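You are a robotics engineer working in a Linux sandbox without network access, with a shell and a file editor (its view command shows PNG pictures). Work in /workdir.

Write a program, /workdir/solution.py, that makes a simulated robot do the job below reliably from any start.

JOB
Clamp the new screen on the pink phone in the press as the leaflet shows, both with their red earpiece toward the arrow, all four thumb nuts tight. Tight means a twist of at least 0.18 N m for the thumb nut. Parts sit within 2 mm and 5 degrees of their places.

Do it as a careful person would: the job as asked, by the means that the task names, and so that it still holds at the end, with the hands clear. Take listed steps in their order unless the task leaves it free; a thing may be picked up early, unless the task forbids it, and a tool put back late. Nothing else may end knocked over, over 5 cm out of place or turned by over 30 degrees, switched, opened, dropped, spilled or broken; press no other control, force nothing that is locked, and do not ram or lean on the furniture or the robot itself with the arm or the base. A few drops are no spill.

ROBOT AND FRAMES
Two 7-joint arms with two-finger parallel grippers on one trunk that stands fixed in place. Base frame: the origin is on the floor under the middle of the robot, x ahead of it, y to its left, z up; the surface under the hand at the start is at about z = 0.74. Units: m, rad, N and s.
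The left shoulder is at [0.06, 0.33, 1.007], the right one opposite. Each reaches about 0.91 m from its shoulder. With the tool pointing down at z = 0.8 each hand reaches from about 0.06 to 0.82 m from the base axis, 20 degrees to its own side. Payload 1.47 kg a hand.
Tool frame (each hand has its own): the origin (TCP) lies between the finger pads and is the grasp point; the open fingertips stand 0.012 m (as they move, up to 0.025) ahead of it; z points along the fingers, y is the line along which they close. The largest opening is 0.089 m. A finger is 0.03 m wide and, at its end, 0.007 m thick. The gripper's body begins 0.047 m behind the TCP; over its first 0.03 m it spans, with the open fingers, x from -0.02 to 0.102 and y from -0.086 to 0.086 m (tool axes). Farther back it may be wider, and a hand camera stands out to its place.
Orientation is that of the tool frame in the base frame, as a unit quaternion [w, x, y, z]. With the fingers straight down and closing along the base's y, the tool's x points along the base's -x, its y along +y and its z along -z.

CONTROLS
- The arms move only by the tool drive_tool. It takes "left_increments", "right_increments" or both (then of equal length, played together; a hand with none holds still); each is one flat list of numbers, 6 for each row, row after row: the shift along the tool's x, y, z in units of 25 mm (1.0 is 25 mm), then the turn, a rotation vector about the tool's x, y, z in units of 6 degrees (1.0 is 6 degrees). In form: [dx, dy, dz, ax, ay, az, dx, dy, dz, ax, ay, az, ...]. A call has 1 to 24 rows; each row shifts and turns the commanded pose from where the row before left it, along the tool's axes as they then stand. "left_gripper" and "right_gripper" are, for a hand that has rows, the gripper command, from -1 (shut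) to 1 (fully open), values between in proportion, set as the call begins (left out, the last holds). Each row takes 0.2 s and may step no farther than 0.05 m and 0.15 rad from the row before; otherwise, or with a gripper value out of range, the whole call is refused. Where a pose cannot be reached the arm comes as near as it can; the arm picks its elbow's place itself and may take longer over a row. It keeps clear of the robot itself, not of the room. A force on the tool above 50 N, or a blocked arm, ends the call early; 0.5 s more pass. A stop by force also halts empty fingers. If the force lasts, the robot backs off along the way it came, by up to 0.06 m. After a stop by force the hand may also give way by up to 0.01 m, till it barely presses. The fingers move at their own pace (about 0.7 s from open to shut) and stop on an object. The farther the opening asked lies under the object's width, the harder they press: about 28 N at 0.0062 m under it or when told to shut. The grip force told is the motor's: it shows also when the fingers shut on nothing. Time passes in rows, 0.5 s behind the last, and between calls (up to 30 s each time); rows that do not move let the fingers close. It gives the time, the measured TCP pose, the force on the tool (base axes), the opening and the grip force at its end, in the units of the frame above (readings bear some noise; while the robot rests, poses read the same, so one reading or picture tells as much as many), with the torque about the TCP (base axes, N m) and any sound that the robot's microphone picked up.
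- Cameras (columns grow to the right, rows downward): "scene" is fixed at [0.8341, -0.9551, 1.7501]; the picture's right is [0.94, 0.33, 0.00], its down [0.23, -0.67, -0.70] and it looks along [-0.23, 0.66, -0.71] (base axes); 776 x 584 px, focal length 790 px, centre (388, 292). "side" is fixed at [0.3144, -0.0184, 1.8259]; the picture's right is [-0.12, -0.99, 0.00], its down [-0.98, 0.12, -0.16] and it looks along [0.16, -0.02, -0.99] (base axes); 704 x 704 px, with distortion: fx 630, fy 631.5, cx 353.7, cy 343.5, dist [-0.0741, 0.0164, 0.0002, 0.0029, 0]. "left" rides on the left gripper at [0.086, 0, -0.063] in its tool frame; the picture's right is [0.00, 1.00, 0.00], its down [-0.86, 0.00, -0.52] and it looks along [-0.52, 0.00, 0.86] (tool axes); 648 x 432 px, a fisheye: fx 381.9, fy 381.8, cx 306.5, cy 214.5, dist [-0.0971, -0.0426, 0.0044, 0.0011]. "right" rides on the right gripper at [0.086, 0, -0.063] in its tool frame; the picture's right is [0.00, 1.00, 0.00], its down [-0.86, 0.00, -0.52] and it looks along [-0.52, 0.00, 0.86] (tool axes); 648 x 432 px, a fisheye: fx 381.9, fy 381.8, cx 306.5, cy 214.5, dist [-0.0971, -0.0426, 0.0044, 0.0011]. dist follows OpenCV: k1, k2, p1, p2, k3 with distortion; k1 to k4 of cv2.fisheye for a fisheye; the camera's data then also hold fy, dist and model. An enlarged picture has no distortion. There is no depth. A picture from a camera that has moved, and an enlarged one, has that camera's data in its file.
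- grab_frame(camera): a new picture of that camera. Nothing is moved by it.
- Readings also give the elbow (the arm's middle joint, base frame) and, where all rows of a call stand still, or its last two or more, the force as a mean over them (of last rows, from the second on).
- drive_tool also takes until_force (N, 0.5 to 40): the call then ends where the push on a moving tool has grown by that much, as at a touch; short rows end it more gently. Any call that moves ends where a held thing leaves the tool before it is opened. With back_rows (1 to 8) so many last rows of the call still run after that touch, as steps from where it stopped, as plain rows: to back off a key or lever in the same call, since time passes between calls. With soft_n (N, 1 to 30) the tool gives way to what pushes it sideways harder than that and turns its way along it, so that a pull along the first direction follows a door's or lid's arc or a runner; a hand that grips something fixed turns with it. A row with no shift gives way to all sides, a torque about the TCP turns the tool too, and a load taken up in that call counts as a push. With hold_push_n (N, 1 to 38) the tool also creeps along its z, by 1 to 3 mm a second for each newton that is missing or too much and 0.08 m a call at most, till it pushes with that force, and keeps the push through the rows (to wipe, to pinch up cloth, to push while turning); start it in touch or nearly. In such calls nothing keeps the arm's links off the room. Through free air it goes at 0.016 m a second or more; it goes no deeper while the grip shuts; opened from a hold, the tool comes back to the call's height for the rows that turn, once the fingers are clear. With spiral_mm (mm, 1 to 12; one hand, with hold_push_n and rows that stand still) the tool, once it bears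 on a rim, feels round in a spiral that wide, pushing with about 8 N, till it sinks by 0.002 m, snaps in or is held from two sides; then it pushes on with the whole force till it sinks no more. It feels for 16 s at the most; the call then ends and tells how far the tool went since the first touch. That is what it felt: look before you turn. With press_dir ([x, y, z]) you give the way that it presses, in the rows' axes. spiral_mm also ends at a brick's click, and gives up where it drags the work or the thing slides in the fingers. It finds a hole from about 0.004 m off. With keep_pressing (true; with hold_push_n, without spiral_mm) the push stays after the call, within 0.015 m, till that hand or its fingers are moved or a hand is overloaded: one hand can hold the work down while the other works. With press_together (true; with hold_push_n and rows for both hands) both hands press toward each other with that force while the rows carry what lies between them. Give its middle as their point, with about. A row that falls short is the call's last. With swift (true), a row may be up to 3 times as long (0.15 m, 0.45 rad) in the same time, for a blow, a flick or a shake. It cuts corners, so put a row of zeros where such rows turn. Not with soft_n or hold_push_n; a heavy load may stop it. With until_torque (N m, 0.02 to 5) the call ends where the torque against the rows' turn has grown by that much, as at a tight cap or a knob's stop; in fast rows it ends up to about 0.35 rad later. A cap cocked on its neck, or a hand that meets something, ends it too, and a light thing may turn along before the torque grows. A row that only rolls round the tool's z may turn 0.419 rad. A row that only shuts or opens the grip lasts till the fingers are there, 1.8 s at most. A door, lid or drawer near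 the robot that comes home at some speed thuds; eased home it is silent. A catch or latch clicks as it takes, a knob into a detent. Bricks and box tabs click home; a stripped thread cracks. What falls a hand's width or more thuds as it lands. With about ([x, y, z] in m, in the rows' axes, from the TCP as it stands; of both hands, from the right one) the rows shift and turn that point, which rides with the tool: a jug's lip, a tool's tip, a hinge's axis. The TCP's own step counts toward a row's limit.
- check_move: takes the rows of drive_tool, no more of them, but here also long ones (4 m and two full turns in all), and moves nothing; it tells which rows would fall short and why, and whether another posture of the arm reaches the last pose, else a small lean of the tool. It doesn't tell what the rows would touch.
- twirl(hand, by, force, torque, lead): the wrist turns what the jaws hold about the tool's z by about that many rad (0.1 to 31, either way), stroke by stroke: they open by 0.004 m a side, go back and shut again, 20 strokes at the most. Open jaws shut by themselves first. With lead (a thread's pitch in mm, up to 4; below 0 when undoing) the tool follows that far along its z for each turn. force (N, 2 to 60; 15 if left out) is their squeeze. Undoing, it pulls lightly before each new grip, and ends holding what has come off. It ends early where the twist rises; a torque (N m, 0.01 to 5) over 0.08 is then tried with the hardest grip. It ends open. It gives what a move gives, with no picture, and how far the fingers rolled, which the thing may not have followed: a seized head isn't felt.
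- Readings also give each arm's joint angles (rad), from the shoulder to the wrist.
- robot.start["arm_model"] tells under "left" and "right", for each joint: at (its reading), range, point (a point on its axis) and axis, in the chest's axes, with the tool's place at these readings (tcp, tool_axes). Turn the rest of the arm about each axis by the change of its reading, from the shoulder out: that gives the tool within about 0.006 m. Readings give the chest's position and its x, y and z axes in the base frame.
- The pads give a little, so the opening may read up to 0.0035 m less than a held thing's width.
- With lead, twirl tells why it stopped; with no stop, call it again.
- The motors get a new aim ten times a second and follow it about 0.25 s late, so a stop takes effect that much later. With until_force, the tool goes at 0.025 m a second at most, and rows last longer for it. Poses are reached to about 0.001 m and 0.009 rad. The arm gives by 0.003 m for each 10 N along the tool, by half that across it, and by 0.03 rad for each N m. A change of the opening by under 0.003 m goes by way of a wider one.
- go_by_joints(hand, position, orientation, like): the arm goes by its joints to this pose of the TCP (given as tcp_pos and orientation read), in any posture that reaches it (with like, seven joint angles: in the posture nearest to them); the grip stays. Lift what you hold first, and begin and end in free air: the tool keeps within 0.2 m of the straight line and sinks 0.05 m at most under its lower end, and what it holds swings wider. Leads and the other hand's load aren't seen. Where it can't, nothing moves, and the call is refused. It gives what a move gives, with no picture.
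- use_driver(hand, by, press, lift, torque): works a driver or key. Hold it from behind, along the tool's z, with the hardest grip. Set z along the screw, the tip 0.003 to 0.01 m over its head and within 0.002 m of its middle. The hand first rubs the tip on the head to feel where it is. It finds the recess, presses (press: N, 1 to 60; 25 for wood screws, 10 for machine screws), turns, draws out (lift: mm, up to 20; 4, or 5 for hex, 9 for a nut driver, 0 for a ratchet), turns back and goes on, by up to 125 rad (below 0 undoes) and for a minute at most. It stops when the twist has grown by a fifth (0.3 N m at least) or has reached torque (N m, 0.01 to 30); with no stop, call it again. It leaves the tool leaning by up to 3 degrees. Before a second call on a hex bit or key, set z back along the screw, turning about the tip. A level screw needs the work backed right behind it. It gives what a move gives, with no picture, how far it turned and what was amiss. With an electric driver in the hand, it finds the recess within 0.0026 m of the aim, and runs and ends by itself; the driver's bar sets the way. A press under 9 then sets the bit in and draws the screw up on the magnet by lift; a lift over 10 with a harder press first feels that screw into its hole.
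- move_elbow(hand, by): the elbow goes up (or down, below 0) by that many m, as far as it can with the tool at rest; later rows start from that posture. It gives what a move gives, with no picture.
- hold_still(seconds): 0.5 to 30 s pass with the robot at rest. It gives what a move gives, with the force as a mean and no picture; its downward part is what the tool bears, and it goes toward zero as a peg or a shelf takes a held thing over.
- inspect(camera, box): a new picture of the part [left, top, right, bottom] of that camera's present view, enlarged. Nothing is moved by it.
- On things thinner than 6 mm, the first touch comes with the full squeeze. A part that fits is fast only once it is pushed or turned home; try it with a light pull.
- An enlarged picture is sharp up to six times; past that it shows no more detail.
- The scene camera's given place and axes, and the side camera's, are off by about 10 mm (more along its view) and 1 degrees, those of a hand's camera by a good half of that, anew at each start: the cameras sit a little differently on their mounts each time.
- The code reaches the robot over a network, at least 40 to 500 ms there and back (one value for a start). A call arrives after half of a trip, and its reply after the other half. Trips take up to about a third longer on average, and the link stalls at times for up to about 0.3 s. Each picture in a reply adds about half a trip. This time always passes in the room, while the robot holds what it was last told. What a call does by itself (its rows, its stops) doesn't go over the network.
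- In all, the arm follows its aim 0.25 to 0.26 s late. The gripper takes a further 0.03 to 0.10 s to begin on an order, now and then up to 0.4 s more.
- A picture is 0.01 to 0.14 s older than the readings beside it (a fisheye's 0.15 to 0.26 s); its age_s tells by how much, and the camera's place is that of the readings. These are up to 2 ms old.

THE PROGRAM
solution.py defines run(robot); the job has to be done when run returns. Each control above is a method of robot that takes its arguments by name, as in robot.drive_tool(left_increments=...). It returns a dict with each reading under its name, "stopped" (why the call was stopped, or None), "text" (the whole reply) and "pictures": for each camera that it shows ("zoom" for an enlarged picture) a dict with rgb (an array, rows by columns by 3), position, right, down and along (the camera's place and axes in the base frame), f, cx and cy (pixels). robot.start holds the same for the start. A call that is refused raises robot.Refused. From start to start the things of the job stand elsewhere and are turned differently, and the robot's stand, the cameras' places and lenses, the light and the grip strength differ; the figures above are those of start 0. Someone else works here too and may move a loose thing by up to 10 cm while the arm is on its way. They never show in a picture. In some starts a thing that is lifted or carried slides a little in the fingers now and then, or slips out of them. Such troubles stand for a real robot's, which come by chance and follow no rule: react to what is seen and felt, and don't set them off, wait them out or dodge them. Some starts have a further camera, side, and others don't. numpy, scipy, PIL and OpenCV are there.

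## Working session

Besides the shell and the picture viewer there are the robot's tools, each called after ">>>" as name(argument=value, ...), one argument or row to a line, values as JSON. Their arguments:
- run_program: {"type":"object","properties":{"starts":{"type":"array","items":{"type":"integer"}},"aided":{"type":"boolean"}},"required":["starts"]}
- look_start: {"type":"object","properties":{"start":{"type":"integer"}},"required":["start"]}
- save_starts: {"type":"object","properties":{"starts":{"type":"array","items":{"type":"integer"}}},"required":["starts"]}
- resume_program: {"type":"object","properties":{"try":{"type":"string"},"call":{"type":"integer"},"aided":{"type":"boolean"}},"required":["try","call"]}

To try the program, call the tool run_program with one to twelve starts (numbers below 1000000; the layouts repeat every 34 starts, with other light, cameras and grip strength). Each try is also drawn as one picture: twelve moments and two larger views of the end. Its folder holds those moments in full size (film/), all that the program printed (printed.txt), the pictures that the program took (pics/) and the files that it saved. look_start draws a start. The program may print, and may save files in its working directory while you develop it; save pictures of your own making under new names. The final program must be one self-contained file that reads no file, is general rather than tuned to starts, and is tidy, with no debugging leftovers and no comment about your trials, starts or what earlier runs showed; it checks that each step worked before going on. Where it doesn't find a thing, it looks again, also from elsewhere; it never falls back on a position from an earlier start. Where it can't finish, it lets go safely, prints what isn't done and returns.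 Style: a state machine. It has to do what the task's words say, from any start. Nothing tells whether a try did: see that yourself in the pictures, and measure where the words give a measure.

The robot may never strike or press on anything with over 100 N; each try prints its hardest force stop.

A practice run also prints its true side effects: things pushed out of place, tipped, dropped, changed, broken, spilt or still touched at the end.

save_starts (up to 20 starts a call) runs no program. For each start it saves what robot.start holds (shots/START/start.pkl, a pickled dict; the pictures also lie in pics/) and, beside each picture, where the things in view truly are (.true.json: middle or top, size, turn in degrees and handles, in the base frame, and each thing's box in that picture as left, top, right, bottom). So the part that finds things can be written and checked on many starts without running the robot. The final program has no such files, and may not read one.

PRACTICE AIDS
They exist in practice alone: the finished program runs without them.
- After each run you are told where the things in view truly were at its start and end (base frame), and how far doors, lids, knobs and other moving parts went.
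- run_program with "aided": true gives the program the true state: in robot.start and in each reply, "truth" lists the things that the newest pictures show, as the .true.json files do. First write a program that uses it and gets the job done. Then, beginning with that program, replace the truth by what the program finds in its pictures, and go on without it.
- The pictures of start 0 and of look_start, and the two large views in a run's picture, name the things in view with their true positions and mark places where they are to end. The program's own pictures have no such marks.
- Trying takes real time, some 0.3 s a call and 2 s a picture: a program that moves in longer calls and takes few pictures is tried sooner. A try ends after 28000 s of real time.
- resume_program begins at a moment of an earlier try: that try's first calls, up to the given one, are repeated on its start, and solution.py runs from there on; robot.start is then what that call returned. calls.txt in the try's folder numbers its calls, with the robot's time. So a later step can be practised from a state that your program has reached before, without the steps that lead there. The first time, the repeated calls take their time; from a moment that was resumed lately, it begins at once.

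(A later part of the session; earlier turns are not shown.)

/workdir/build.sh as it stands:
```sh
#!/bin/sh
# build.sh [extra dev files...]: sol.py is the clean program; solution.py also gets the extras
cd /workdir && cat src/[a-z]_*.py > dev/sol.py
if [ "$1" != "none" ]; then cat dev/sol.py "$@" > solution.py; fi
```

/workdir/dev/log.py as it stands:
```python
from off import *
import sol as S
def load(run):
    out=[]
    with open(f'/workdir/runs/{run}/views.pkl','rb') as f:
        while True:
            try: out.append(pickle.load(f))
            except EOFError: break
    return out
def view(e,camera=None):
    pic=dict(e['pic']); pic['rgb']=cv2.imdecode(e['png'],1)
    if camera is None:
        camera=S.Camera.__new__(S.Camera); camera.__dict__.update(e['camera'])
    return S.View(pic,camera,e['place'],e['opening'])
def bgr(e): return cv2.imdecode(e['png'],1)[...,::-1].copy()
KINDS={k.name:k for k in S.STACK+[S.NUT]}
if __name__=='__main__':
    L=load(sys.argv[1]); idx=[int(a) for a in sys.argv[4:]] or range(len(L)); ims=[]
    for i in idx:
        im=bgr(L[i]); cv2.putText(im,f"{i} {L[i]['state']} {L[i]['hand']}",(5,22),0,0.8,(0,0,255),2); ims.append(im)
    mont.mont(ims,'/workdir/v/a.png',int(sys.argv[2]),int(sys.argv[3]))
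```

```bash
cd /workdir; cat src/d_plan.py
```

```text
# ---------------------------------------------------------------- planning

HOVER = 0.07            # from where a thing is looked at before it is grasped
FINGER_ROOM = 4.5 * MM  # between each open finger and the thing
LOOSE_TOP = 45 * MM     # no loose thing stands higher over the bench, wherever it is moved
START_TURN = 0.65       # rad by which a nut is turned onto its thread before it is let go
LEANS = (-30 * DEG, 55 * DEG)   # of the tool close to the bench; above zero, its camera rises
# The tilts at which a part comes to rest, from how far off it finds each, and the work left then.
RESTS = [(0.0, 45 * DEG, 0), (90 * DEG, 12 * DEG, 8), (180 * DEG, 40 * DEG, 25)]


class Obstacles:
    """The bench's heights, widened for the fingers, for the hand's body and for travel."""

    def __init__(self, bench, without=None):
        heights = bench.heights(without)
        self.bench = bench
        self.near, self.wide = grown(heights, 2 * MM), grown(heights, 8 * MM)
        self.far = np.maximum(grown(heights, 18 * MM), bench.z + LOOSE_TOP)

    def finger_gap(self, tool, opening):
        points = apply(tool, finger_points(opening))
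        return (points[:, 2] - look_up(self.near, points)).min()

    def leaflet_gap(self, tool, opening):
        return self.bench.leaflet_gap(apply(tool, hand_points(opening)))

    def body_is_clear(self, tool, opening):
        points = apply(tool, body_points(opening))
        return ((points[:, 2] - look_up(self.wide, points)).min() > 4 * MM
                and self.leaflet_gap(tool, opening) > 0)

    def way_is_clear(self, poses, points):
        swept = np.vstack([apply(pose, points) for pose in poses])
        return min((swept[:, 2] - look_up(self.far, swept)).min(),
                   self.bench.leaflet_gap(swept)) > 12 * MM


def hand_points(opening):
    return np.vstack([finger_points(opening), body_points(opening)])


def route(arm, goal, obstacles):
    """The lowest clear way to a pose: up, across and down."""
    start, points = arm.tool, hand_points(arm.opening)
    if arm.load:
        points = np.vstack([points, apply(arm.hold, arm.load.hull)])
    for z in min(start[2, 3], goal[2, 3]) + np.arange(0, 0.4, 0.005):
        across = arm.sweep(*(arm.drawn_in(raised(end, max(0, z - end[2, 3])))
                             for end in (start, goal)))
        between = [(a + b) / 2 for a, b in zip(across, across[1:])]
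        if obstacles.way_is_clear(across + between, points):
            return across + [goal]
    raise Trouble('there is no clear way')


def viewpoints(arm, target, obstacles, count):
    """Tool poses that look at a point from directions as unlike as the arm can reach."""
    points, options = hand_points(FULL_OPENING), []
    for yaw, pitch, roll in product(range(0, 360, 20), (-10, 10, 30), (-18, 0, 18)):
        turned = yawed(yaw * DEG) @ DOWN @ frame(turn=(roll * DEG, pitch * DEG, 0))
        camera = turned @ arm.camera.mount
        for length in (0.22, 0.27, 0.32):
            tool = frame(target - camera[:3, 3] - length * camera[:3, 2]) @ turned
            if arm.reaches(tool, 0.015) and obstacles.way_is_clear([raised(tool, -0.02)], points):
                cost = 4 * length + 0.1 * (slant(tool) - camera[2, 2])
                options.append((np.r_[2 * tool[2, :2], tool[:2, 0]], cost, tool))
                break
    chosen = []
    while options and len(chosen) < count:
        chosen.append(max(options, key=lambda option: min(
            [norm(option[0] - other[0]) for other in chosen] + [2]) - option[1]))
        options = [option for option in options if option is not chosen[-1]]
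    return sorted((tool for _, _, tool in chosen), key=arm.wrist_turn)


def plan_seating(arm, kind, hold, seats, obstacles, spare=0.0):
    """The seat that suits this arm and hold best; None if none does."""
    if slant(hold) > (35 if kind is NUT else 63) * DEG:
        return None
    tool_in_part, opening, options = inv(hold), kind.width + 2 * FINGER_ROOM, []
    for seat in seats:
        tools = [seat @ yawed(-turn) @ tool_in_part for turn in {0, START_TURN * (kind is NUT)}]
        if all(arm.reaches(raised(tool, 0.012), spare) and obstacles.body_is_clear(tool, opening)
               and obstacles.finger_gap(tool, opening) > -2 * MM for tool in tools):
            # Far studs go first, while it is still open which arm brings the next nut.
            far = norm(seat[:3, 3] - arm.shoulder) if kind is NUT else 0
            options.append((max(abs(arm.wrist_turn(tool) - np.pi) - 30 * far
                                + 40 * max(0.0, arm.stretch(tool) - 0.63) for tool in tools), seat))
    return min(options, key=lambda option: option[0])[1] if options else None


def plan_release(kind, hold):
    """The cost and the tool's lean of putting a part down as nearly upright as its hold allows.

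    A nut that is upside down thus comes to lie on its rim, and from there upright.
    """
    level = np.arctan2(hold[0, 2], -hold[2, 2])
    part, fingers, options = apply(hold, kind.hull), finger_points(kind.width), []
    for lean in [np.clip(level, *LEANS), *np.linspace(*LEANS, 18)]:
        up = np.array([np.sin(lean), 0, -np.cos(lean)])
        tilt = np.arccos(np.clip(up @ hold[:3, 2], -1, 1))
        drop = max(0.0, (part @ up).min() - (fingers @ up).min())
        cost = abs(lean) / (45 * DEG) + drop / (2 * MM)
        options += [(cost + work + abs(tilt - rest) / (15 * DEG), lean)
                    for rest, leeway, work in RESTS if abs(tilt - rest) < leeway]
    return min(options, default=(np.inf, 0.0))


def grips(kind, pose):
    """Tool poses that hold a part, with their costs; a round part allows the tool to lean."""
    if kind in (NUT, PLATE):
        leans = [sign * lean for lean in (3, 6, 12, *range(20, 180, 10)) for sign in (1, -1)]
        ways = [(0, shift, abs(shift) / 4) for shift in (0, 4, -4, 8, -8)]
        ways += [(lean, shift, abs(shift) / 5) for lean in leans for shift in (0, 9, -9)]
        yaws = range(0, 360, 10)
    else:
        ways = [(0, shift, abs(shift) / 12) for shift in (0, 7, -7, 15, -15, 30, -30)]
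        yaws = (0, 180)
    depth = kind.overlap - fingertip(kind.width)
    for yaw, (lean, shift, cost) in product(yaws, ways):
        tool = (pose @ frame(kind.waist * UP, yaw * DEG * UP) @ DOWN
                @ frame(turn=(0, lean * DEG, 0)) @ frame((shift * MM, 0, depth)))
        if slant(tool) < 63 * DEG:
            yield cost + abs(lean) / 18 + slant(tool) / (36 * DEG), tool


def fit_grip(kind, pose, tool, obstacles):
    """A grip, raised over what lies beside the part, and what that costs."""
    wide = kind.width + 2 * FINGER_ROOM
    lift = max(0.0, 0.5 * MM - min(obstacles.finger_gap(tool, opening)
                                   for opening in (wide, kind.width)))
    tool = raised(tool, lift)
    aside, _, ahead = kind.middle(inv(tool) @ pose)
    if (ahead > fingertip(kind.width) - kind.overlap * (1 - abs(pose[2, 2])) / 2
            or kind in (NUT, PLATE) and abs(aside) > HALF_FINGER - 2 * MM
            or not all(obstacles.body_is_clear(step, wide) and obstacles.finger_gap(step, wide) > 0
                       for step in (backed(tool, back) for back in np.linspace(0, HOVER, 6)))):
        return tool, np.inf
    return tool, 4 * lift / kind.overlap + 250 * max(0.0, 0.02 - obstacles.leaflet_gap(tool, wide))


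def plan_grasp(arms, kind, pose, seats, obstacles, failed, inertia):
    """The best arm and tool pose to take a part with, or None twice if no grasp fits.

    Grasps that have failed cost more, and so does, by the inertia, leaving the present hover.
    """
    best = (np.inf, None, None)
    for cost, tool in sorted(grips(kind, pose), key=lambda grip: grip[0]):
        if cost > best[0]:
            break
        if not any(arm.reaches(tool) for arm in arms):
            continue
        tool, extra = fit_grip(kind, pose, tool, obstacles)
        hold = inv(tool) @ pose
        for arm in arms:
            if cost + extra >= best[0] or not (arm.reaches(tool)
                                               and arm.reaches(backed(tool, HOVER / 3))):
                continue
            total = (cost + extra + 0.5 * abs(arm.wrist_turn(tool) - np.pi)
                     + 40 * max(0.0, arm.stretch(tool) - 0.6, (0.42 - arm.stretch(tool)) / 2)
                     + 60 * max(0.0, -arm.side * tool[1, 3] - 0.18)
                     + inertia * (not close(arm.tool, backed(tool, HOVER), 0.03))
                     + 6 * sum(hand is arm and close(other, tool, 0.03) for hand, other in failed))
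            if total < best[0] and plan_seating(arm, kind, hold, seats, obstacles, 8 * MM) is None:
                total += 4 + plan_release(kind, hold)[0]
            best = min(best, (total, arm, tool), key=lambda plan: plan[0])
    return best[1:]


def plan_nut_grip(arms, nut):
    """The first arm that reaches a nut on its stud, and its tool pose, leaning only if it must."""
    middle = NUT.middle(nut)
    for lean, arm in product(np.arange(8) * DEG, arms):
        turned = joined(middle, np.zeros(3), arm.bearing(frame(middle)) + np.pi)
        tool = backed(turned @ frame(turn=(0, lean, 0)), fingertip(NUT.width) - 5 * MM)
        if arm.reaches(tool, 0.01):
            return arm, tool
    raise Trouble('no arm reaches a stud')


def plan_setting_aside(arm, arms, bench, obstacles):
    """The tool's pose to put its load down on the bare mat, within easy reach of both arms."""
    kind = arm.load
    leaning = DOWN @ frame(turn=(0, plan_release(kind, arm.hold)[1], 0))
    points = apply(leaning, np.vstack([apply(arm.hold, kind.hull), finger_points(kind.width)]))
    leaning[:3, 3] = -np.r_[kind.middle(leaning @ arm.hold)[:2], points[:, 2].min()]
    room = cv2.distanceTransform((bench.heights() < bench.z + MM).astype(np.uint8),
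                                 cv2.DIST_L2, 5)[::5, ::5] * CELL
    shoulders = np.array([other.shoulder[:2] for other in arms])

    def awkwardness(tool):
        return (abs(arm.wrist_turn(tool) - np.pi) / 2
                + (kind is not NUT) * norm(turn_of(inv(bench.press) @ tool @ arm.hold)))

    for margin in (0.06, 0.04, 0.025, 0.01):
        places = GRID[::5, ::5][room > kind.radius + margin]
        for place in sorted(places, key=lambda p: norm(p - arm.tool[:2, 3])):
            if norm(place - shoulders, axis=1).max() > 0.66 or abs(place[1]) > 0.18:
                continue
            tools = [frame((*place, bench.z), k * 15 * DEG * UP) @ leaning for k in range(24)]
            for tool in sorted(tools, key=awkwardness):
                if (arm.reaches(tool, 0.02) and abs(arm.wrist_turn(tool) - np.pi) < 120 * DEG
                        and arm.stretch(tool) > 0.35
                        and obstacles.body_is_clear(raised(tool, 2 * MM), arm.opening)):
                    return tool
    raise Trouble(f'there is no free place for the {kind.name}')
```

```bash
cd /workdir; cat src/e_job.py
```

```text
# ---------------------------------------------------------------- the job

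class State(Enum):
    SURVEY = auto()
    CALIBRATE = auto()
    NEXT_PART = auto()
    FIND = auto()
    APPROACH = auto()
    GRASP = auto()
    CARRY = auto()
    SET_ASIDE = auto()
    SEAT = auto()
    START_NUT = auto()
    RUN_DOWN = auto()
    CHECK = auto()
    TIGHTEN = auto()
    PROVE = auto()
    RECOVER = auto()
    GIVE_UP = auto()
    PARK = auto()
    END = auto()


SETBACKS_A_PART = 20
SNUG_TWIST, TIGHT_TWIST = 0.06, 0.28    # N m
PROOF_TWIST = 0.2       # N m: the 0.18 of the job, and room for the readings' noise
CONFIRMED = 0.4         # the share of a thing's edges that a view must show


class Job:
    """The state machine: each state is a method that returns the next state."""

    def __init__(self, robot):
        self.robot = robot
        self.arms = [Arm(robot, hand) for hand in ('left', 'right')]
        self.bench = Bench()
        self.views = []         # the wide views so far
        self.failed = []        # arm and tool pose of each grasp that failed
        self.setbacks = 0
        self.calibrated = False
        self.kind = None        # the part in work
        self.pose = None        # where it is believed to be
        self.tool = None        # the pose planned for the tool
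        self.seat_pose = None   # where it is to go
        self.tight = set()      # the studs whose nuts have proved tight

    def run(self):
        state = State.SURVEY
        while state is not State.END:
            try:
                state = getattr(self, state.name.lower())()
            except (Trouble, self.robot.Refused) as trouble:
                print(f'{state.name}: {trouble}')
                self.setbacks += 1
                state = {State.GIVE_UP: State.PARK, State.PARK: State.END}.get(state, State.RECOVER)
            if self.setbacks > SETBACKS_A_PART:
                self.setbacks = 0
                state = State.GIVE_UP
        missing = [kind.name for kind in STACK[len(self.bench.fitted):]]
        if len(self.tight) < len(STUDS):
            missing.append(f'{len(STUDS) - len(self.tight)} tight thumb nuts')
        print('not done: ' + ', '.join(missing) if missing else 'the screen is clamped')

    # ------------------------------------------------------------ moving

    def move(self, arm, goal):
        arm.follow(route(arm, goal, Obstacles(self.bench)))
        if arm.read('elbow')[2] < arm.shoulder[2] - 0.03:
            arm.reading = self.robot.move_elbow(hand=arm.hand, by=0.15)
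        arm.settle(goal, 4 * MM)

    def go_home(self, arm):
        try:
            if not close(arm.tool, arm.home, 0.03):
                self.move(arm, arm.home)
        finally:
            if arm.is_twisted and arm.tool[2, 3] > self.bench.z + 0.17:
                arm.untwist()

    def travel(self, arm, goal):
        """Bring an arm to a pose, after the other one has made room."""
        for other in self.arms:
            if other is not arm or (arm.is_twisted and not arm.load):
                self.go_home(other)
        self.arm = arm
        self.move(arm, goal)

    def go_and_face(self, place):
        """Point the nearer hand's camera at a place, from another side after each setback."""
        arm = min(self.arms, key=lambda arm: norm(place - arm.shoulder))
        tools = viewpoints(arm, place, Obstacles(self.bench), 1 + self.setbacks % 3)
        if tools:
            self.travel(arm, tools[self.setbacks % len(tools)])
        return bool(tools)

    def gap(self, pose):
        """How far what is held is above a pose."""
        return (self.arm.tool @ self.arm.hold)[2, 3] - pose[2, 3]

    def lower(self, way, force):
        """Lower what is held until it touches."""
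        self.arm.follow([raised(self.arm.tool, -way)], step=2 * MM, until_force=force)

    def press_down(self, poses, force, **options):
        down = (-self.arm.tool[2, :3]).tolist()
        self.arm.follow(poses, hold_push_n=force, press_dir=down, **options)

    def let_go(self, back=0.06):
        """Open the fingers a little and draw back along them."""
        arm = self.arm
        arm.open_to(self.kind.width + 2 * FINGER_ROOM)
        arm.follow([arm.drawn_in(backed(arm.tool, length)) for length in (0.015, back)], step=0.02)

    def get_clear(self):
        """Lift the hand from the work, and let go of what does not come along."""
        arm = self.arm
        if arm.load:
            lift = np.clip(self.bench.z + STUD_TOP + 0.012 - (arm.tool @ arm.hold)[2, 3], 0, 0.04)
            if not arm.follow([arm.drawn_in(raised(arm.tool, lift))], step=5 * MM, until_force=15):
                return
        if self.kind and arm.tool[2, 3] < self.bench.z + 0.13:
            with suppress(Trouble):
                self.let_go(0.08)

    def straddle(self, nut):
        """Bring open fingers round a nut that is on its stud."""
        arm, tool = plan_nut_grip(sorted(self.arms, key=lambda arm: arm is not self.arm), nut)
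        self.travel(arm, arm.drawn_in(backed(tool, 0.03)))
        arm.open_to(NUT.width + 3 * FINGER_ROOM)
        arm.settle(backed(tool, 0.015), 1.5 * MM)
        if arm.settle(tool, 0.5 * MM, step=5 * MM, until_force=5):
            raise Trouble('the fingers met something beside a nut')

    def twirl(self, angle, twist):
        """Turn a nut by an angle, or until it resists with a twist."""
        arm = self.arm
        for _ in range(8):
            arm.reading = self.robot.twirl(hand=arm.hand, by=float(np.clip(angle, 0.5, 31)),
                                           force=15, torque=twist, lead=PITCH / MM)
            angle -= abs(arm.reading['fingers rolled'])
            if angle < 1 or arm.reading['stopped']:
                break

    def twist_held(self):
        """Turn a nut on in small steps until it is tight or the fingers slip over its corners.

        Returns the highest twist that the wrist has read at rest twice running.
        """
        arm = self.arm
        arm.open_to(0)
        last, held, narrowest = 0.0, 0.0, arm.opening
        for _ in range(40):
            arm.follow([arm.tool @ yawed(0.05)] * 3)
            twist = -arm.tool[:3, 2] @ arm.read('ft_torque')
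            last, held = twist, max(held, (last + twist) / 2)
            narrowest = min(narrowest, arm.opening)
            if held >= TIGHT_TWIST or arm.opening > narrowest + 1.5 * MM:
                break
        return held

    # ------------------------------------------------------------ the press

    def nuts(self):
        return [pose for kind, pose in self.bench.fitted if kind is NUT]

    def on_studs(self, height):
        return [self.bench.press @ frame((*place, height)) for place in STUDS]

    def stack_height(self):
        return PRESS.height + sum(kind.height for kind, _ in self.bench.fitted if kind is not NUT)

    def seats(self):
        """The poses in which the part in work may go into the press."""
        if self.kind is NUT:
            free = [tip for tip in self.on_studs(STUD_TOP)
                    if all(distance(tip, nut) > 0.03 for nut in self.nuts())]
            return [tip @ yawed(yaw * DEG) for tip in free for yaw in range(0, 360, 30)]
        return [self.bench.press @ frame((0, 0, self.stack_height()), (0, 0, k * np.pi))
                for k in range(self.kind.symmetry)]

    def is_on_stud(self):
        """Whether the part in work is an upright nut on a free stud, which is then its seat."""
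        for tip in self.seats() if self.kind is NUT and tilt_of(self.pose) < 7 * DEG else []:
            x, y, z = (inv(tip) @ self.pose)[:3, 3]
            if np.hypot(x, y) < 2.5 * MM and -10 * MM < z < 4 * MM:
                self.seat_pose = tip
                return True
        return False

    # ------------------------------------------------------------ looking

    def remember(self, view):
        self.bench.take_in(view, self.bench.in_sight(view) if self.calibrated else True)
        self.views.append(view)
        return view

    def forget_part(self, views):
        """Take the part in work out of views that show it where it no longer is."""
        points = apply(self.pose, self.kind.hull)
        middle = points.mean(0)
        for view in views:
            view.blot_out(middle + (points - middle) * (1 + 6 * MM / self.kind.radius))

    def spot(self, view):
        """Where a view shows the part in work, on the bench or astray on the press.

        Of several, the one near the place where it was last known counts.
        """
        kind, bench = self.kind, self.bench
        levels = [(BOARD_HEIGHT / 2 if kind in (NUT, PLATE) else 10 * MM, bench.in_sight(view))]
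        if self.pose is not None and view is self.views[-1]:
            on_press = inside(apply(bench.press, PRESS.hull), kind.radius)
            for nut in self.nuts():
                on_press &= ~bench.covered_by(NUT, nut, view)
            levels.append((max(self.stack_height() + 3 * MM, PIN_TOP), on_press))
        found = []
        for level, allowed in levels:
            for score, rough in search(kind, view, bench.z + level, allowed):
                pose, share = fit(kind, rough, view, 10 * MM, 5 * MM, 5 * DEG)
                away = 0 if self.pose is None else norm((rough - self.pose)[:2, 3])
                if (share > 0.3 and score + share > 1.2) or (kind is NUT and score > 0.85):
                    found.append((score + share - 10 * max(0.0, away - 0.02),
                                  rough if kind is NUT else pose))
        return max(found, key=lambda item: item[0])[1] if found else None

    def measure_lying(self, guess):
        """How the part lies near a guess, and the share of its edges that confirm it."""
        kind = self.kind
        view = self.arm.look_closely(kind, guess, 12 * MM)
        pose, share = measure(kind, guess, ways_to_lie(kind, guess), view)
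        if kind is NUT:
            # A view tells a small thing's distance poorly, but nothing lies below the bench.
            ray, sunk = view.ray_to(pose), self.bench.z - apply(pose, NUT.hull)[:, 2].min()
            tilt = tilt_of(pose)
            tilt = np.round(tilt / (90 * DEG)) * 90 * DEG if is_steady(pose) else tilt
            heading = np.arctan2(pose[1, 2], pose[0, 2]) * (np.sin(tilt) > 0.01)
            pose = NUT.lying(NUT.middle(pose) + ray / ray[2] * max(0.0, sunk), tilt, heading)
        return pose, share

    def measure_hold(self):
        """See how the part sits in the fingers, where it may have slid or swung."""
        arm, kind = self.arm, self.kind
        view = arm.look_closely(kind, arm.tool @ arm.hold, 14 * MM)
        tips = frame((0, 0, fingertip(kind.width) - 3 * MM))
        holds = [tips @ frame((shift * MM, 0, 0), (0, swing * DEG, 0)) @ inv(tips) @ arm.hold
                 for shift, swing in product((-1, 0, 1) * np.array(5 if kind is NUT else 12),
                                             (-24, -10, 0, 10, 24))]
        holds += [NUT.flipped(arm.hold)] * (kind is NUT)
        guess = view.tool @ arm.hold
        pose, share = measure(kind, guess, view.tool @ holds, view)
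        if share < CONFIRMED:
            raise Trouble(f'the {kind.name} does not show clearly in the fingers')
        if kind is NUT:     # its distance shows poorly, so the former estimate counts half
            ray = view.ray_to(pose)
            pose = frame(ray * (ray @ (NUT.middle(guess) - NUT.middle(pose))) / 2) @ pose
        self.pose, arm.hold = pose, inv(view.tool) @ pose

    # ------------------------------------------------------------ states

    def survey(self):
        """Find the press and the leaflet roughly."""
        everywhere = np.ones(GRID.shape[:2], bool)
        found = [(score, *fit(PRESS, rough, view, 10 * MM, 4 * MM, 2 * DEG))
                 for view in [self.remember(arm.look()) for arm in self.arms]
                 for score, rough in search(PRESS, view, BENCH_Z, everywhere)[:3]]
        score, pose, share = max(found, key=lambda f: 2 * f[0] + f[2], default=(0, None, 0))
        self.bench.find_leaflet()
        if score < 0.85 or share < 0.5 or self.bench.leaflet is None:
            raise Trouble('the press or the leaflet is not in sight')
        yaw = np.arctan2(pose[1, 0], pose[0, 0])
        self.bench.press = frame((*pose[:2, 3], BENCH_Z), (0, 0, yaw))
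        return State.CALIBRATE

    def calibrate(self):
        """Look at the press from several sides with each hand, and adjust cameras and press."""
        bench, enlarged = self.bench, []
        for arm in self.arms:
            self.go_home(arm)
        for arm in self.arms[::-1]:
            for tool in viewpoints(arm, bench.press[:3, 3], Obstacles(bench), 5):
                self.travel(arm, tool)
                enlarged.append(arm.look_closely(PRESS, bench.press, 20 * MM))
                self.views.append(arm.look())
        for _ in range(2):
            bench.press, error = calibrate(enlarged, bench.press)
        if error > 0.3 * MM:
            raise Trouble('the views of the press do not agree')
        bench.z, bench.detail[:] = bench.press[2, 3], 0
        for view in self.views:
            bench.take_in(view, ageing=1.0)
        bench.find_leaflet()
        self.calibrated = True
        return State.NEXT_PART

    def next_part(self):
        parts = STACK + [NUT] * len(STUDS)
        self.setbacks, self.failed, self.pose = 0, [], None
        if len(self.bench.fitted) == len(parts):
            return State.TIGHTEN
        self.kind = parts[len(self.bench.fitted)]
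        return State.FIND

    def new_views(self):
        """Look over the bench patch by patch, beginning where the part was last known."""
        last = self.bench.press if self.pose is None else self.pose
        patches = [np.array([x, y, self.bench.z])
                   for x, y in product((0.4, 0.6, 0.8), np.linspace(-0.35, 0.45, 5))]
        for place in sorted(patches + [last[:3, 3]], key=lambda p: norm(p - last[:3, 3])):
            if self.go_and_face(place):
                yield self.remember(self.arm.look())

    def find(self):
        """Seek the part in the views so far, newest first, then in new ones."""
        for view in chain(self.views[::-1], self.new_views()):
            pose = self.spot(view)
            if pose is not None:
                self.pose = pose
                return State.APPROACH
        raise Trouble(f'the {self.kind.name} is nowhere in sight')

    def approach(self):
        """Hover over the part and measure it there, until the planned grasp lies right ahead."""
        kind, bench, view = self.kind, self.bench, None
        for attempt in range(6):
            # What lies round the part counts only once it has been seen from nearby.
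            without = (bench.covered_by(kind, self.pose, view) if view
                       else inside(apply(self.pose, kind.hull), 0.07))
            arm, self.tool = plan_grasp(self.arms, kind, self.pose, self.seats(),
                                        Obstacles(bench, without), self.failed,
                                        attempt ** 2 + 1 if view else 0)
            if arm:
                hover = arm.drawn_in(backed(self.tool, HOVER))
                if view and arm is self.arm and close(arm.tool, hover, 0.03):
                    return State.GRASP
                self.failed.append((arm, self.tool))
                self.travel(arm, hover)
                self.failed.pop()
            elif view or not self.go_and_face(self.pose[:3, 3]):
                raise Trouble(f'the {kind.name} lies where no grasp fits')
            view = self.remember(self.arm.look())
            rough = self.spot(view)
            if rough is not None and norm(kind.middle(rough) - kind.middle(self.pose)) > 0.03:
                self.forget_part(self.views[:-1])
                self.pose, view = rough, None
                continue
            pose, share = self.measure_lying(self.pose if rough is None else rough)
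            if share < (0.62 if rough is None or kind is NUT else CONFIRMED):
                self.forget_part(self.views)
                raise Trouble(f'the {kind.name} is no longer there')
            self.pose = pose
            if self.is_on_stud():
                self.setbacks += 1
                return State.RUN_DOWN
        raise Trouble(f'no steady view of the {kind.name}')

    def grasp(self):
        """Make sure that the part is still there, take it and lift it."""
        arm, kind = self.arm, self.kind
        self.failed.append((arm, self.tool))
        arm.open_to(kind.width + 2 * FINGER_ROOM)
        arm.settle(backed(self.tool, 0.025), 0.8 * MM, until_force=5)
        view = arm.look_closely(kind, self.pose, 12 * MM)
        seen, share = fit_closely(kind, self.pose, view)
        shift = np.cross(kind.middle(seen) - kind.middle(self.pose), view.ray_to(seen))
        if share < 0.2 or (share > 0.5 and norm(shift) > 3.5 * MM):
            self.forget_part(self.views)
            raise Trouble(f'the {kind.name} has been moved')
        if arm.settle(self.tool, 0.5 * MM, step=3 * MM, until_force=4):
            # Leave room for the fingertips, which swing forward as they close.
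            swing = fingertip(kind.width) - fingertip(arm.opening)
            arm.follow([backed(arm.tool, swing + 0.5 * MM)])
            short = kind.middle(inv(arm.tool) @ self.pose)[2] - fingertip(kind.width)
            if short > MM and distance(arm.tool, self.tool) > 3 * MM:
                raise Trouble(f'the fingers met something beside the {kind.name}')
        arm.open_to(0)
        if abs(arm.opening - kind.width) > 4 * MM:
            raise Trouble(f'the fingers did not close on the {kind.name}')
        arm.load, arm.hold = kind, inv(arm.tool) @ self.pose
        self.forget_part(self.views)
        lifted = raised(arm.tool, 0.008)
        clear = backed(lifted, 0.017 + 0.05 * np.sin(slant(lifted)))
        if arm.follow([arm.drawn_in(lifted), arm.drawn_in(clear)], step=5 * MM, until_force=15):
            arm.open_to(kind.width + 2 * FINGER_ROOM)
            raise Trouble(f'the {kind.name} is held fast')
        self.failed.pop()
        return State.CARRY

    def carry(self):
        """Decide by the hold whether the part can go straight to the press."""
        arm = self.arm
        try:
            self.measure_hold()
        except Trouble:
            return State.SET_ASIDE
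        self.seat_pose = plan_seating(arm, self.kind, arm.hold, self.seats(), Obstacles(self.bench))
        return State.SET_ASIDE if self.seat_pose is None else State.SEAT

    def set_aside(self):
        """Put the part down where either hand can take it anew."""
        arm = self.arm
        self.setbacks += 1
        tool = plan_setting_aside(arm, self.arms, self.bench, Obstacles(self.bench))
        self.travel(arm, raised(tool, 0.03))
        self.lower(0.038, 4)
        self.pose = arm.tool @ arm.hold
        self.let_go()
        return State.APPROACH

    def seat(self):
        """Line the part up just over the pins or studs, and lower it home."""
        arm, kind, seat = self.arm, self.kind, self.seat_pose
        entry = self.bench.z + (STUD_TOP if kind in (PLATE, NUT) else PIN_TOP) - seat[2, 3]
        self.travel(arm, raised(seat, entry + 0.012) @ inv(arm.hold))
        self.measure_hold()
        for _ in range(3):
            if plan_seating(arm, kind, arm.hold, [seat], Obstacles(self.bench)) is None:
                self.setbacks += 1
                return State.CARRY
            arm.settle(raised(seat, entry + 3 * MM) @ inv(arm.hold), 0.3 * MM, until_force=4)
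            self.measure_hold()
            miss = inv(seat) @ self.pose
            if norm(miss[:2, 3]) < 0.8 * MM and askew(kind, miss) * kind.radius < 1 * MM:
                break
        self.lower(self.gap(seat) + 2.5 * MM, 4 if kind is NUT else 5)
        for way in ({'soft_n': 1.5}, {'spiral_mm': 3}) if kind is not NUT else ():
            if self.gap(seat) > 1.8 * MM:
                self.press_down([arm.tool] * 8, 6, **way)
                self.measure_hold()
        if abs(self.gap(seat)) > 3.5 * MM:
            raise Trouble(f'the {kind.name} does not go into its place')
        if kind is NUT:
            return State.START_NUT
        self.let_go()
        return State.CHECK

    def start_nut(self):
        """Press and turn the nut onto its thread, and try it with a light pull."""
        arm = self.arm
        self.press_down([arm.tool], 5)
        axis = frame((arm.tool @ arm.hold)[:3, 3])
        self.press_down([axis @ yawed(-turn) @ inv(axis) @ arm.tool
                         for turn in np.linspace(0, START_TURN, 6)[1:]], 4)
        if self.gap(self.seat_pose) < -4 * MM:
            arm.hold = NUT.flipped(arm.hold)
            raise Trouble('the nut slides over the thread, so it is upside down')
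        self.pose = arm.tool @ arm.hold
        if not arm.follow([raised(arm.tool, 9 * MM)], step=1 * MM, until_force=7):
            raise Trouble('the nut has not caught its thread')
        self.let_go(0.03)
        return State.RUN_DOWN

    def run_down(self):
        """Turn the nut down, but not onto the plate: one nut alone would tip it."""
        nut = raised(self.seat_pose, min(0.0, (self.pose - self.seat_pose)[2, 3]))
        way = nut[2, 3] - self.bench.z - self.stack_height()
        self.straddle(nut)
        stiffness = 1 + min(self.setbacks, 3) / 2
        self.twirl((way - 0.7 * MM) / PITCH * 2 * np.pi, stiffness * SNUG_TWIST)
        self.let_go()
        return State.CHECK

    def check(self):
        """Look whether the part sits in its place."""
        kind, seat = self.kind, self.seat_pose
        place = raised(seat, self.bench.z + self.stack_height() - seat[2, 3])
        others = [raised(place, z * MM) for z in (6, 12, 18)] + [NUT.flipped(place)] * (kind is NUT)
        view = self.arm.look_closely(kind, place, 12 * MM)
        self.pose, share = measure(kind, place, others, view)
        miss = inv(place) @ self.pose
        if (share < CONFIRMED or norm(miss[:2, 3]) > 1.7 * MM or miss[2, 3] > 3 * MM
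                or askew(kind, miss) > 4.5 * DEG):
            if share >= CONFIRMED and self.is_on_stud():
                self.setbacks += 1
                return State.RUN_DOWN
            raise Trouble(f'the {kind.name} does not sit right')
        if kind in (PHONE, SCREEN) and not shows_earpiece(kind, self.pose, view):
            raise Trouble(f'the {kind.name} shows no earpiece toward the arrow')
        self.bench.fitted.append((kind, place))
        print(f'the {kind.name} is in place')
        return State.NEXT_PART

    def tighten(self):
        """Go round the nuts crosswise, first snug, then tight."""
        self.tight.clear()
        for twist, nut in product((SNUG_TWIST, TIGHT_TWIST), self.on_studs(self.stack_height())):
            self.straddle(nut)
            self.twirl(25, twist)
            self.let_go(0.025)
        return State.PROVE

    def prove(self):
        """Feel each nut's twist, and go over those again that do not hold enough."""
        for stud, nut in enumerate(self.on_studs(self.stack_height())):
            if stud not in self.tight:
                self.straddle(nut)
                twist = self.twist_held()
                self.let_go(0.025)
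                print(f'thumb nut {stud + 1} holds {twist:.2f} N m')
                if twist >= PROOF_TWIST:
                    self.tight.add(stud)
        if len(self.tight) == len(STUDS):
            return State.PARK
        self.setbacks += 3
        return State.PROVE

    def recover(self):
        """Get the hand clear, and take the work up again from what is now known."""
        arm = self.arm
        if not self.calibrated:
            for arm in self.arms:
                arm.follow([arm.drawn_in(frame((-0.03, -arm.side * 0.02, 0.03)) @ arm.tool)])
            return State.SURVEY
        self.get_clear()
        if self.setbacks % 4 == 3:
            self.go_home(arm)
        if arm.load:
            return State.CARRY
        if len(self.nuts()) == len(STUDS):
            return State.TIGHTEN
        self.remember(arm.look())
        return State.FIND

    def give_up(self):
        """Let go, and put down what is held."""
        self.get_clear()
        if self.arm.load:
            self.set_aside()
        return State.PARK

    def park(self):
        for arm in self.arms if self.bench.press is not None else ():
            self.go_home(arm)
        return State.END


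def askew(kind, miss):
    """The angle by which a part is off its place; a round one may be turned about its axis."""
    return norm(turn_of(miss)) if kind.symmetry else tilt_of(miss)


def run(robot):
    Job(robot).run()
```

```bash
cd /workdir; cat dev/hooks.py; cat dev/t_nut.py; cat dev/mk_nuts.py; cat dev/t_ov.py; ls dev; ls runs 2>/dev/null; ls
```

```text
# ================================================================ development hooks
import pickle as _pk, time as _time, os as _os
np.set_printoptions(suppress=True, precision=2, linewidth=220)
import builtins as _bi
_LOG = []
def print(*a, **k):
    t = ' '.join(str(x) for x in a)
    with open('trace.txt', 'a') as f: f.write(t + '\n')
    if not t.startswith((' ', '[')) and 'in place' not in t: _bi.print(t[:150])
_T0 = _time.time(); _JOB = [None]; _N = [0]; _STATE = ['']
def _yaw(T): return np.degrees(np.arctan2(T[1, 0], T[0, 0]))
def _show(T): return f'{T[:3,3]*1000} y{_yaw(T):.1f} t{np.degrees(tilt_of(T)):.1f}'
def _wrap_state(name):
    f = getattr(Job, name)
    def g(self):
        _JOB[0] = self; _STATE[0] = name
        print(f'[c{_CALLS[0]} {_time.time()-_T0:.0f}s/{max(a.reading["clock"] for a in self.arms):.0f}s] {name.upper()}', self.kind.name if self.kind else '', self.arm.hand, flush=True)
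        r = f(self)
        if name == 'calibrate':
            print('   press', _show(self.bench.press), 'leaflet', _show(self.bench.leaflet), [((a.camera.mount[:3,3]-a.camera.stated[:3,3])*1000, turn_of(a.camera.mount@inv(a.camera.stated))*1000) for a in self.arms])
        if name in ('approach',) and r is State.GRASP: h = inv(self.tool) @ self.pose; print('   grasp', self.arm.hand, _show(self.tool), f'lean {np.degrees(np.arcsin(self.tool[2,0])):.0f} hold {self.kind.middle(h)*1000} lean {np.degrees(np.arctan2(h[0,2],-h[2,2])):.0f} stretch {self.arm.stretch(self.tool):.3f}')
        if name in ('find',): print('   found', _show(self.pose))
        if name in ('grasp','seat','run_down'): print('   tool', _show(self.arm.tool), 'w', self.arm.opening, 'j', self.arm.read('joint angles'))
        if name == 'check': print('   miss', _show(inv(self.seat_pose)@self.pose))
        return r
    setattr(Job, name, g)
for _s in State:
    if _s is not State.END: _wrap_state(_s.name.lower())
_view_of = Arm.view_of
def _logged_view(self, picture):
    v = _view_of(self, picture); v.number = _N[0]; _N[0] += 1; j = _JOB[0]
    pic = {k: picture[k] for k in picture if k != 'rgb'}
    with open('views.pkl', 'ab') as f:
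        _pk.dump(dict(n=v.number, state=_STATE[0], kind=j.kind.name if j and j.kind else None, hand=self.hand, pic=pic, png=cv2.imencode('.png', picture['rgb'])[1], place=self.read('tcp_pos'), opening=self.opening, camera=dict(self.camera.__dict__), press=j.bench.press if j else None, leaflet=j.bench.leaflet if j else None, pose=j.pose if j else None, hold=self.hold if self.load else None, truth=_TRUTH[0]), f)
    return v
Arm.view_of = _logged_view
_TRUTH = [None]
_measure = measure
def measure(kind, guess, others, view):
    t0 = _time.time(); pose, share = _measure(kind, guess, others, view); t = ''; self = _JOB[0]
    if _TRUTH[0]:
        mid = apply(pose, np.array([0, 0, kind.hull[:, 2].max() / 2]))
        c = [x for x in _TRUTH[0] if kind.name in x['name']]
        if c:
            x = min(c, key=lambda x: norm(mid - x['centre'])); t = f"err {(mid-x['centre'])*1000} truth y{x['yaw']} t{x['tilt']}"
    h = inv(view.tool) @ pose
    print(f'   measure #{view.number}', _show(pose), f'share {share:.2f} {_time.time()-t0:.0f}s', t, f'hold {kind.middle(h)*1000} lean {np.degrees(np.arctan2(h[0,2],-h[2,2])):.0f}' if self.arm.load else '')
    return pose, share
_settle = Arm.settle
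def _logged_settle(self, goal, within=0.4*MM, **o):
    n = _CALLS[0]; r = _settle(self, goal, within, **o); m = inv(self.tool) @ goal
    if within < 2*MM or _CALLS[0]-n > 2: print(f'   settle {_CALLS[0]-n} calls', m[:3,3]*1000, turn_of(m)*1000, 'TOUCH' if r else '')
    return r
Arm.settle = _logged_settle
_lower = Job.lower
def _logged_lower(self, *a, **k):
    _lower(self, *a, **k); print(f'   lower gap {self.gap(self.seat_pose)*1000 if _STATE[0] == "seat" else 0:.1f}', _show(self.arm.tool@self.arm.hold), 'tool', _show(self.arm.tool), 'j', self.arm.read('joint angles'))
Job.lower = _logged_lower
_CALLS = [0]
class _Spy:
    def __init__(s, robot): s._r = robot; s.start = robot.start; s.Refused = robot.Refused
    def __getattr__(s, name):
        f = getattr(s._r, name)
        def g(**k):
            _CALLS[0] += 1; r = f(**k)
            if name in ('inspect', 'grab_frame'): _TRUTH[0] = r.get('truth')
            extra = [l for l in r['text'].split('\n') if l and not l.startswith(('left_', 'right_', 'chest', 'clock', 'left joint', 'right joint', 'truth'))] if name in ('drive_tool','twirl','move_elbow','hold_still') else []
            if name in ('twirl','move_elbow','go_by_joints') or 'hold_push_n' in k or (extra and name != 'hold_still') or r.get('stopped'):
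                h = k.get('hand') or ('left' if 'left_increments' in k else 'right')
                print(f'      call {_CALLS[0]} {name}', {a: b for a, b in k.items() if 'increments' not in a and a not in ('press_dir','position','orientation','like','lead','force','hand')}, [('TOUCH' if 'as much as was asked' in e else e[:160]) for e in extra], r.get(h + '_tcp_pos'), 'F', r.get(h + '_wrist_force'), 'T', r.get(h + '_ft_torque'), 'w', r.get(h + '_opening'))
            if _STATE[0] == 'prove' and name == 'drive_tool' and len(k) == 1 and len(list(k.values())[0]) == 18:
                h = list(k)[0].split('_')[0]; print(f'      step T {r[h + "_ft_torque"]} j7 {r[h + "_joint angles"][6]} w {r[h + "_opening"]}')
            return r
        return g
def run(robot):
    Job(_Spy(robot)).run()
    print(f'real {_time.time()-_T0:.0f}s calls {_CALLS[0]}', flush=True)
import os; os.environ['OMP_NUM_THREADS']=os.environ['OPENBLAS_NUM_THREADS']='1'
from log import *
from multiprocessing import Pool
from itertools import product
cv2.setNumThreads(1)
MM=1e-3;DEG=np.pi/180;inv=np.linalg.inv;norm=np.linalg.norm
D=pickle.load(open('nuts.pkl','rb'))
key=lambda e:e['run'][:3]+'_'+e['run'].split('start')[1]+'_'+str(e['n'])
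HARD='018_13_92 018_13_101 018_13_102 018_14_76 018_14_82 018_15_73 018_45_83 018_7_116 018_7_122 018_9_81 019_35_64 019_35_65 019_35_67 019_37_71 019_37_95 019_37_99 019_37_100 019_37_103 019_37_104 019_38_80 019_40_75 019_40_81 019_40_86 019_40_110 019_40_112 019_40_125 019_40_126 019_42_71 019_42_74 019_45_73 019_72_86 019_9_91'.split()
def one(i):
    e=D[i]; v=view(e); held=e['hold'] is not None
    g=v.tool@e['hold'] if held else e['pose']; C=np.array([0,0,.0075])
    if not e['truth']: return None
    t=min(e['truth'],key=lambda t:norm(t['centre']-S.apply(g,C)))
    if norm(t['centre']-S.apply(g,C))>0.025: return None
    if not held and e['state']!='grasp':
        r=np.random.default_rng(i); g=S.frame(np.array(t['centre'])-C+r.normal(0,2*MM,3)+v.ray_to(g)*r.normal(0,3*MM))
    if held:
        tips=S.frame((0,0,S.fingertip(S.NUT.width)-3*MM))
        others=v.tool@([tips@S.frame((s*MM,0,0),(0,w*DEG,0))@inv(tips)@e['hold'] for s,w in product((-5,0,5),(-24,-10,0,10,24))]+[S.NUT.flipped(e['hold'])])
    else: others=S.ways_to_lie(S.NUT,g)
    t0=time.time(); pose,share=S.measure(S.NUT,g,others,v)
    err=(S.apply(pose,C)-t['centre'])*1000; ray=v.ray_to(pose); d=err@ray
    return key(e),'held' if held else 'lying',d,norm(err-d*ray),np.degrees(S.tilt_of(pose))-t['tilt'],share,time.time()-t0,t['tilt']
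def evaluate(step=4,verbose=True):
    idx=[i for i,e in enumerate(D) if e['state']!='grasp' and (i%step==0 or key(e) in HARD)]
    with Pool(2) as p: R=[r for r in p.map(one,idx,4) if r]
    for g in ('held','lying'):
        for name,sel in (('plain',lambda r:r[0] not in HARD),('hard',lambda r:r[0] in HARD)):
            A=np.array([r[2:7] for r in R if r[1]==g and sel(r)])
            print(f'{g:6s}{name:6s} n{len(A):4d} depth mean {A[:,0].mean():5.2f} sd {A[:,0].std():5.2f} >3: {(abs(A[:,0])>3).sum():3d} lateral {A[:,1].mean():.2f} tilt>6: {(abs(A[:,2])>6).sum():3d} tilt med {np.median(abs(A[:,2])):.1f} share p5 {np.percentile(A[:,3],5):.2f} med {np.median(A[:,3]):.2f} time {A[:,4].mean():.1f}',flush=True)
    if verbose: print('; '.join(f'{r[0]} {r[1][0]} d{r[2]:.1f} t{r[4]:.0f}/{r[7]} s{r[5]:.2f}' for r in R if abs(r[2])>3 or abs(r[4])>6))
    return R
if __name__=='__main__': evaluate(int(sys.argv[1]) if len(sys.argv)>1 else 4)
from log import *
D=[]
for f in sorted(glob.glob('/workdir/runs/01[89]_start*')+glob.glob('/workdir/runs/02?_start*')):
    run=f.split('/')[-1]
    for e in load(run):
        if e['kind']!='thumb nut' or e['pic'].get('model')=='fisheye' or e['state'] in('audit',) or not e['truth']: continue
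        e['run']=run; e['truth']=[t for t in e['truth'] if 'nut' in t['name']]
        D.append(e)
pickle.dump(D,open('/workdir/dev/nuts.pkl','wb')); print(len(D))
from log import *
D={(e['run'][:3]+'_'+e['run'].split('start')[1]+'_'+str(e['n'])):e for e in pickle.load(open('nuts.pkl','rb'))}
ims=[]
for k in sys.argv[1:]:
    e=D[k]; v=view(e); guess=v.tool@e['hold'] if e['hold'] is not None else e['pose']
    pose,share=S.fit_closely(S.NUT,guess,v); im=bgr(e); im=np.clip((im/255.)**0.6*255,0,255).astype(np.uint8)
    t=min(e['truth'],key=lambda t:np.linalg.norm(t['centre']-pose[:3,3]))
    draw(S,im,S.NUT,pose,v)
    E=S.find_edges(S.NUT,pose,v,0.8e-3)
    for q in E[1]: cv2.circle(im,(int(q[0]),int(q[1])),1,(255,255,0),-1)
    cv2.putText(im,f"{k} s{share:.2f} t{np.degrees(S.tilt_of(pose)):.0f}/{t['tilt']} {(S.apply(pose,np.array([0,0,.0075]))-t['centre'])*1000}",(5,22),0,0.55,(0,0,255),2); ims.append(im)
mont.mont(ims,'/workdir/v/a.png',3,600)
audit.py
ba.py
ba_grab.pkl
ba_zoom.pkl
cal0.pkl
cases.py
exp_base.py
exp_dims.py
geo.py
hooks.py
log.py
mk_nuts.py
nuts.pkl
off.py
resume.py
rig.py
sol.py
t1.py
t2.py
t3.py
t_close.py
t_dims.py
t_fit.py
t_leaf.py
t_nut.py
t_nut2.py
t_nut3.py
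t_nut4.py
t_nut5.py
t_out.py
t_ov.py
t_plan.py
t_plan2.py
t_plate.py
t_search.py
t_show.py
t_slide.py
t_tw.py
t_why.py
t_zone.py
001_start0
003_start0
004_start0
005_start0
006_start0
007_start0
008_start0
009_start0
010_start0
010_start2
010_start6
011_start0
011_start1
011_start4
012_start1
013_start1
013_start11
013_start12
013_start16
013_start3
013_start4
013_start5
013_start6
013_start8
014_start11
015_start12
016_start16
017_start4
018_start0
018_start10
018_start13
018_start14
018_start15
018_start2
018_start38
018_start45
018_start46
018_start50
018_start7
018_start9
019_start10
019_start35
019_start37
019_start38
019_start39
019_start40
019_start41
019_start42
019_start45
019_start48
019_start72
019_start9
build.sh
dev
lay.py
mont.py
pics
runs
shots
showlog.py
solution.py
src
src_v1
src_v2
src_v3
src_v4
start0
v
```

```bash
cd /workdir; ./build.sh none; cd dev; cat log.py; python3 t_ov.py 019_9_91 019_35_64 019_37_71 019_37_100 019_40_110 019_42_71
```

```text
from off import *
import sol as S
def load(run):
    out=[]
    with open(f'/workdir/runs/{run}/views.pkl','rb') as f:
        while True:
            try: out.append(pickle.load(f))
            except EOFError: break
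    return out
def view(e,camera=None):
    pic=dict(e['pic']); pic['rgb']=cv2.imdecode(e['png'],1)
    if camera is None:
        camera=S.Camera.__new__(S.Camera); camera.__dict__.update(e['camera'])
    return S.View(pic,camera,e['place'],e['opening'])
def bgr(e): return cv2.imdecode(e['png'],1)[...,::-1].copy()
KINDS={k.name:k for k in S.STACK+[S.NUT]}
if __name__=='__main__':
    L=load(sys.argv[1]); idx=[int(a) for a in sys.argv[4:]] or range(len(L)); ims=[]
    for i in idx:
        im=bgr(L[i]); cv2.putText(im,f"{i} {L[i]['state']} {L[i]['hand']}",(5,22),0,0.8,(0,0,255),2); ims.append(im)
    mont.mont(ims,'/workdir/v/a.png',int(sys.argv[2]),int(sys.argv[3]))
```

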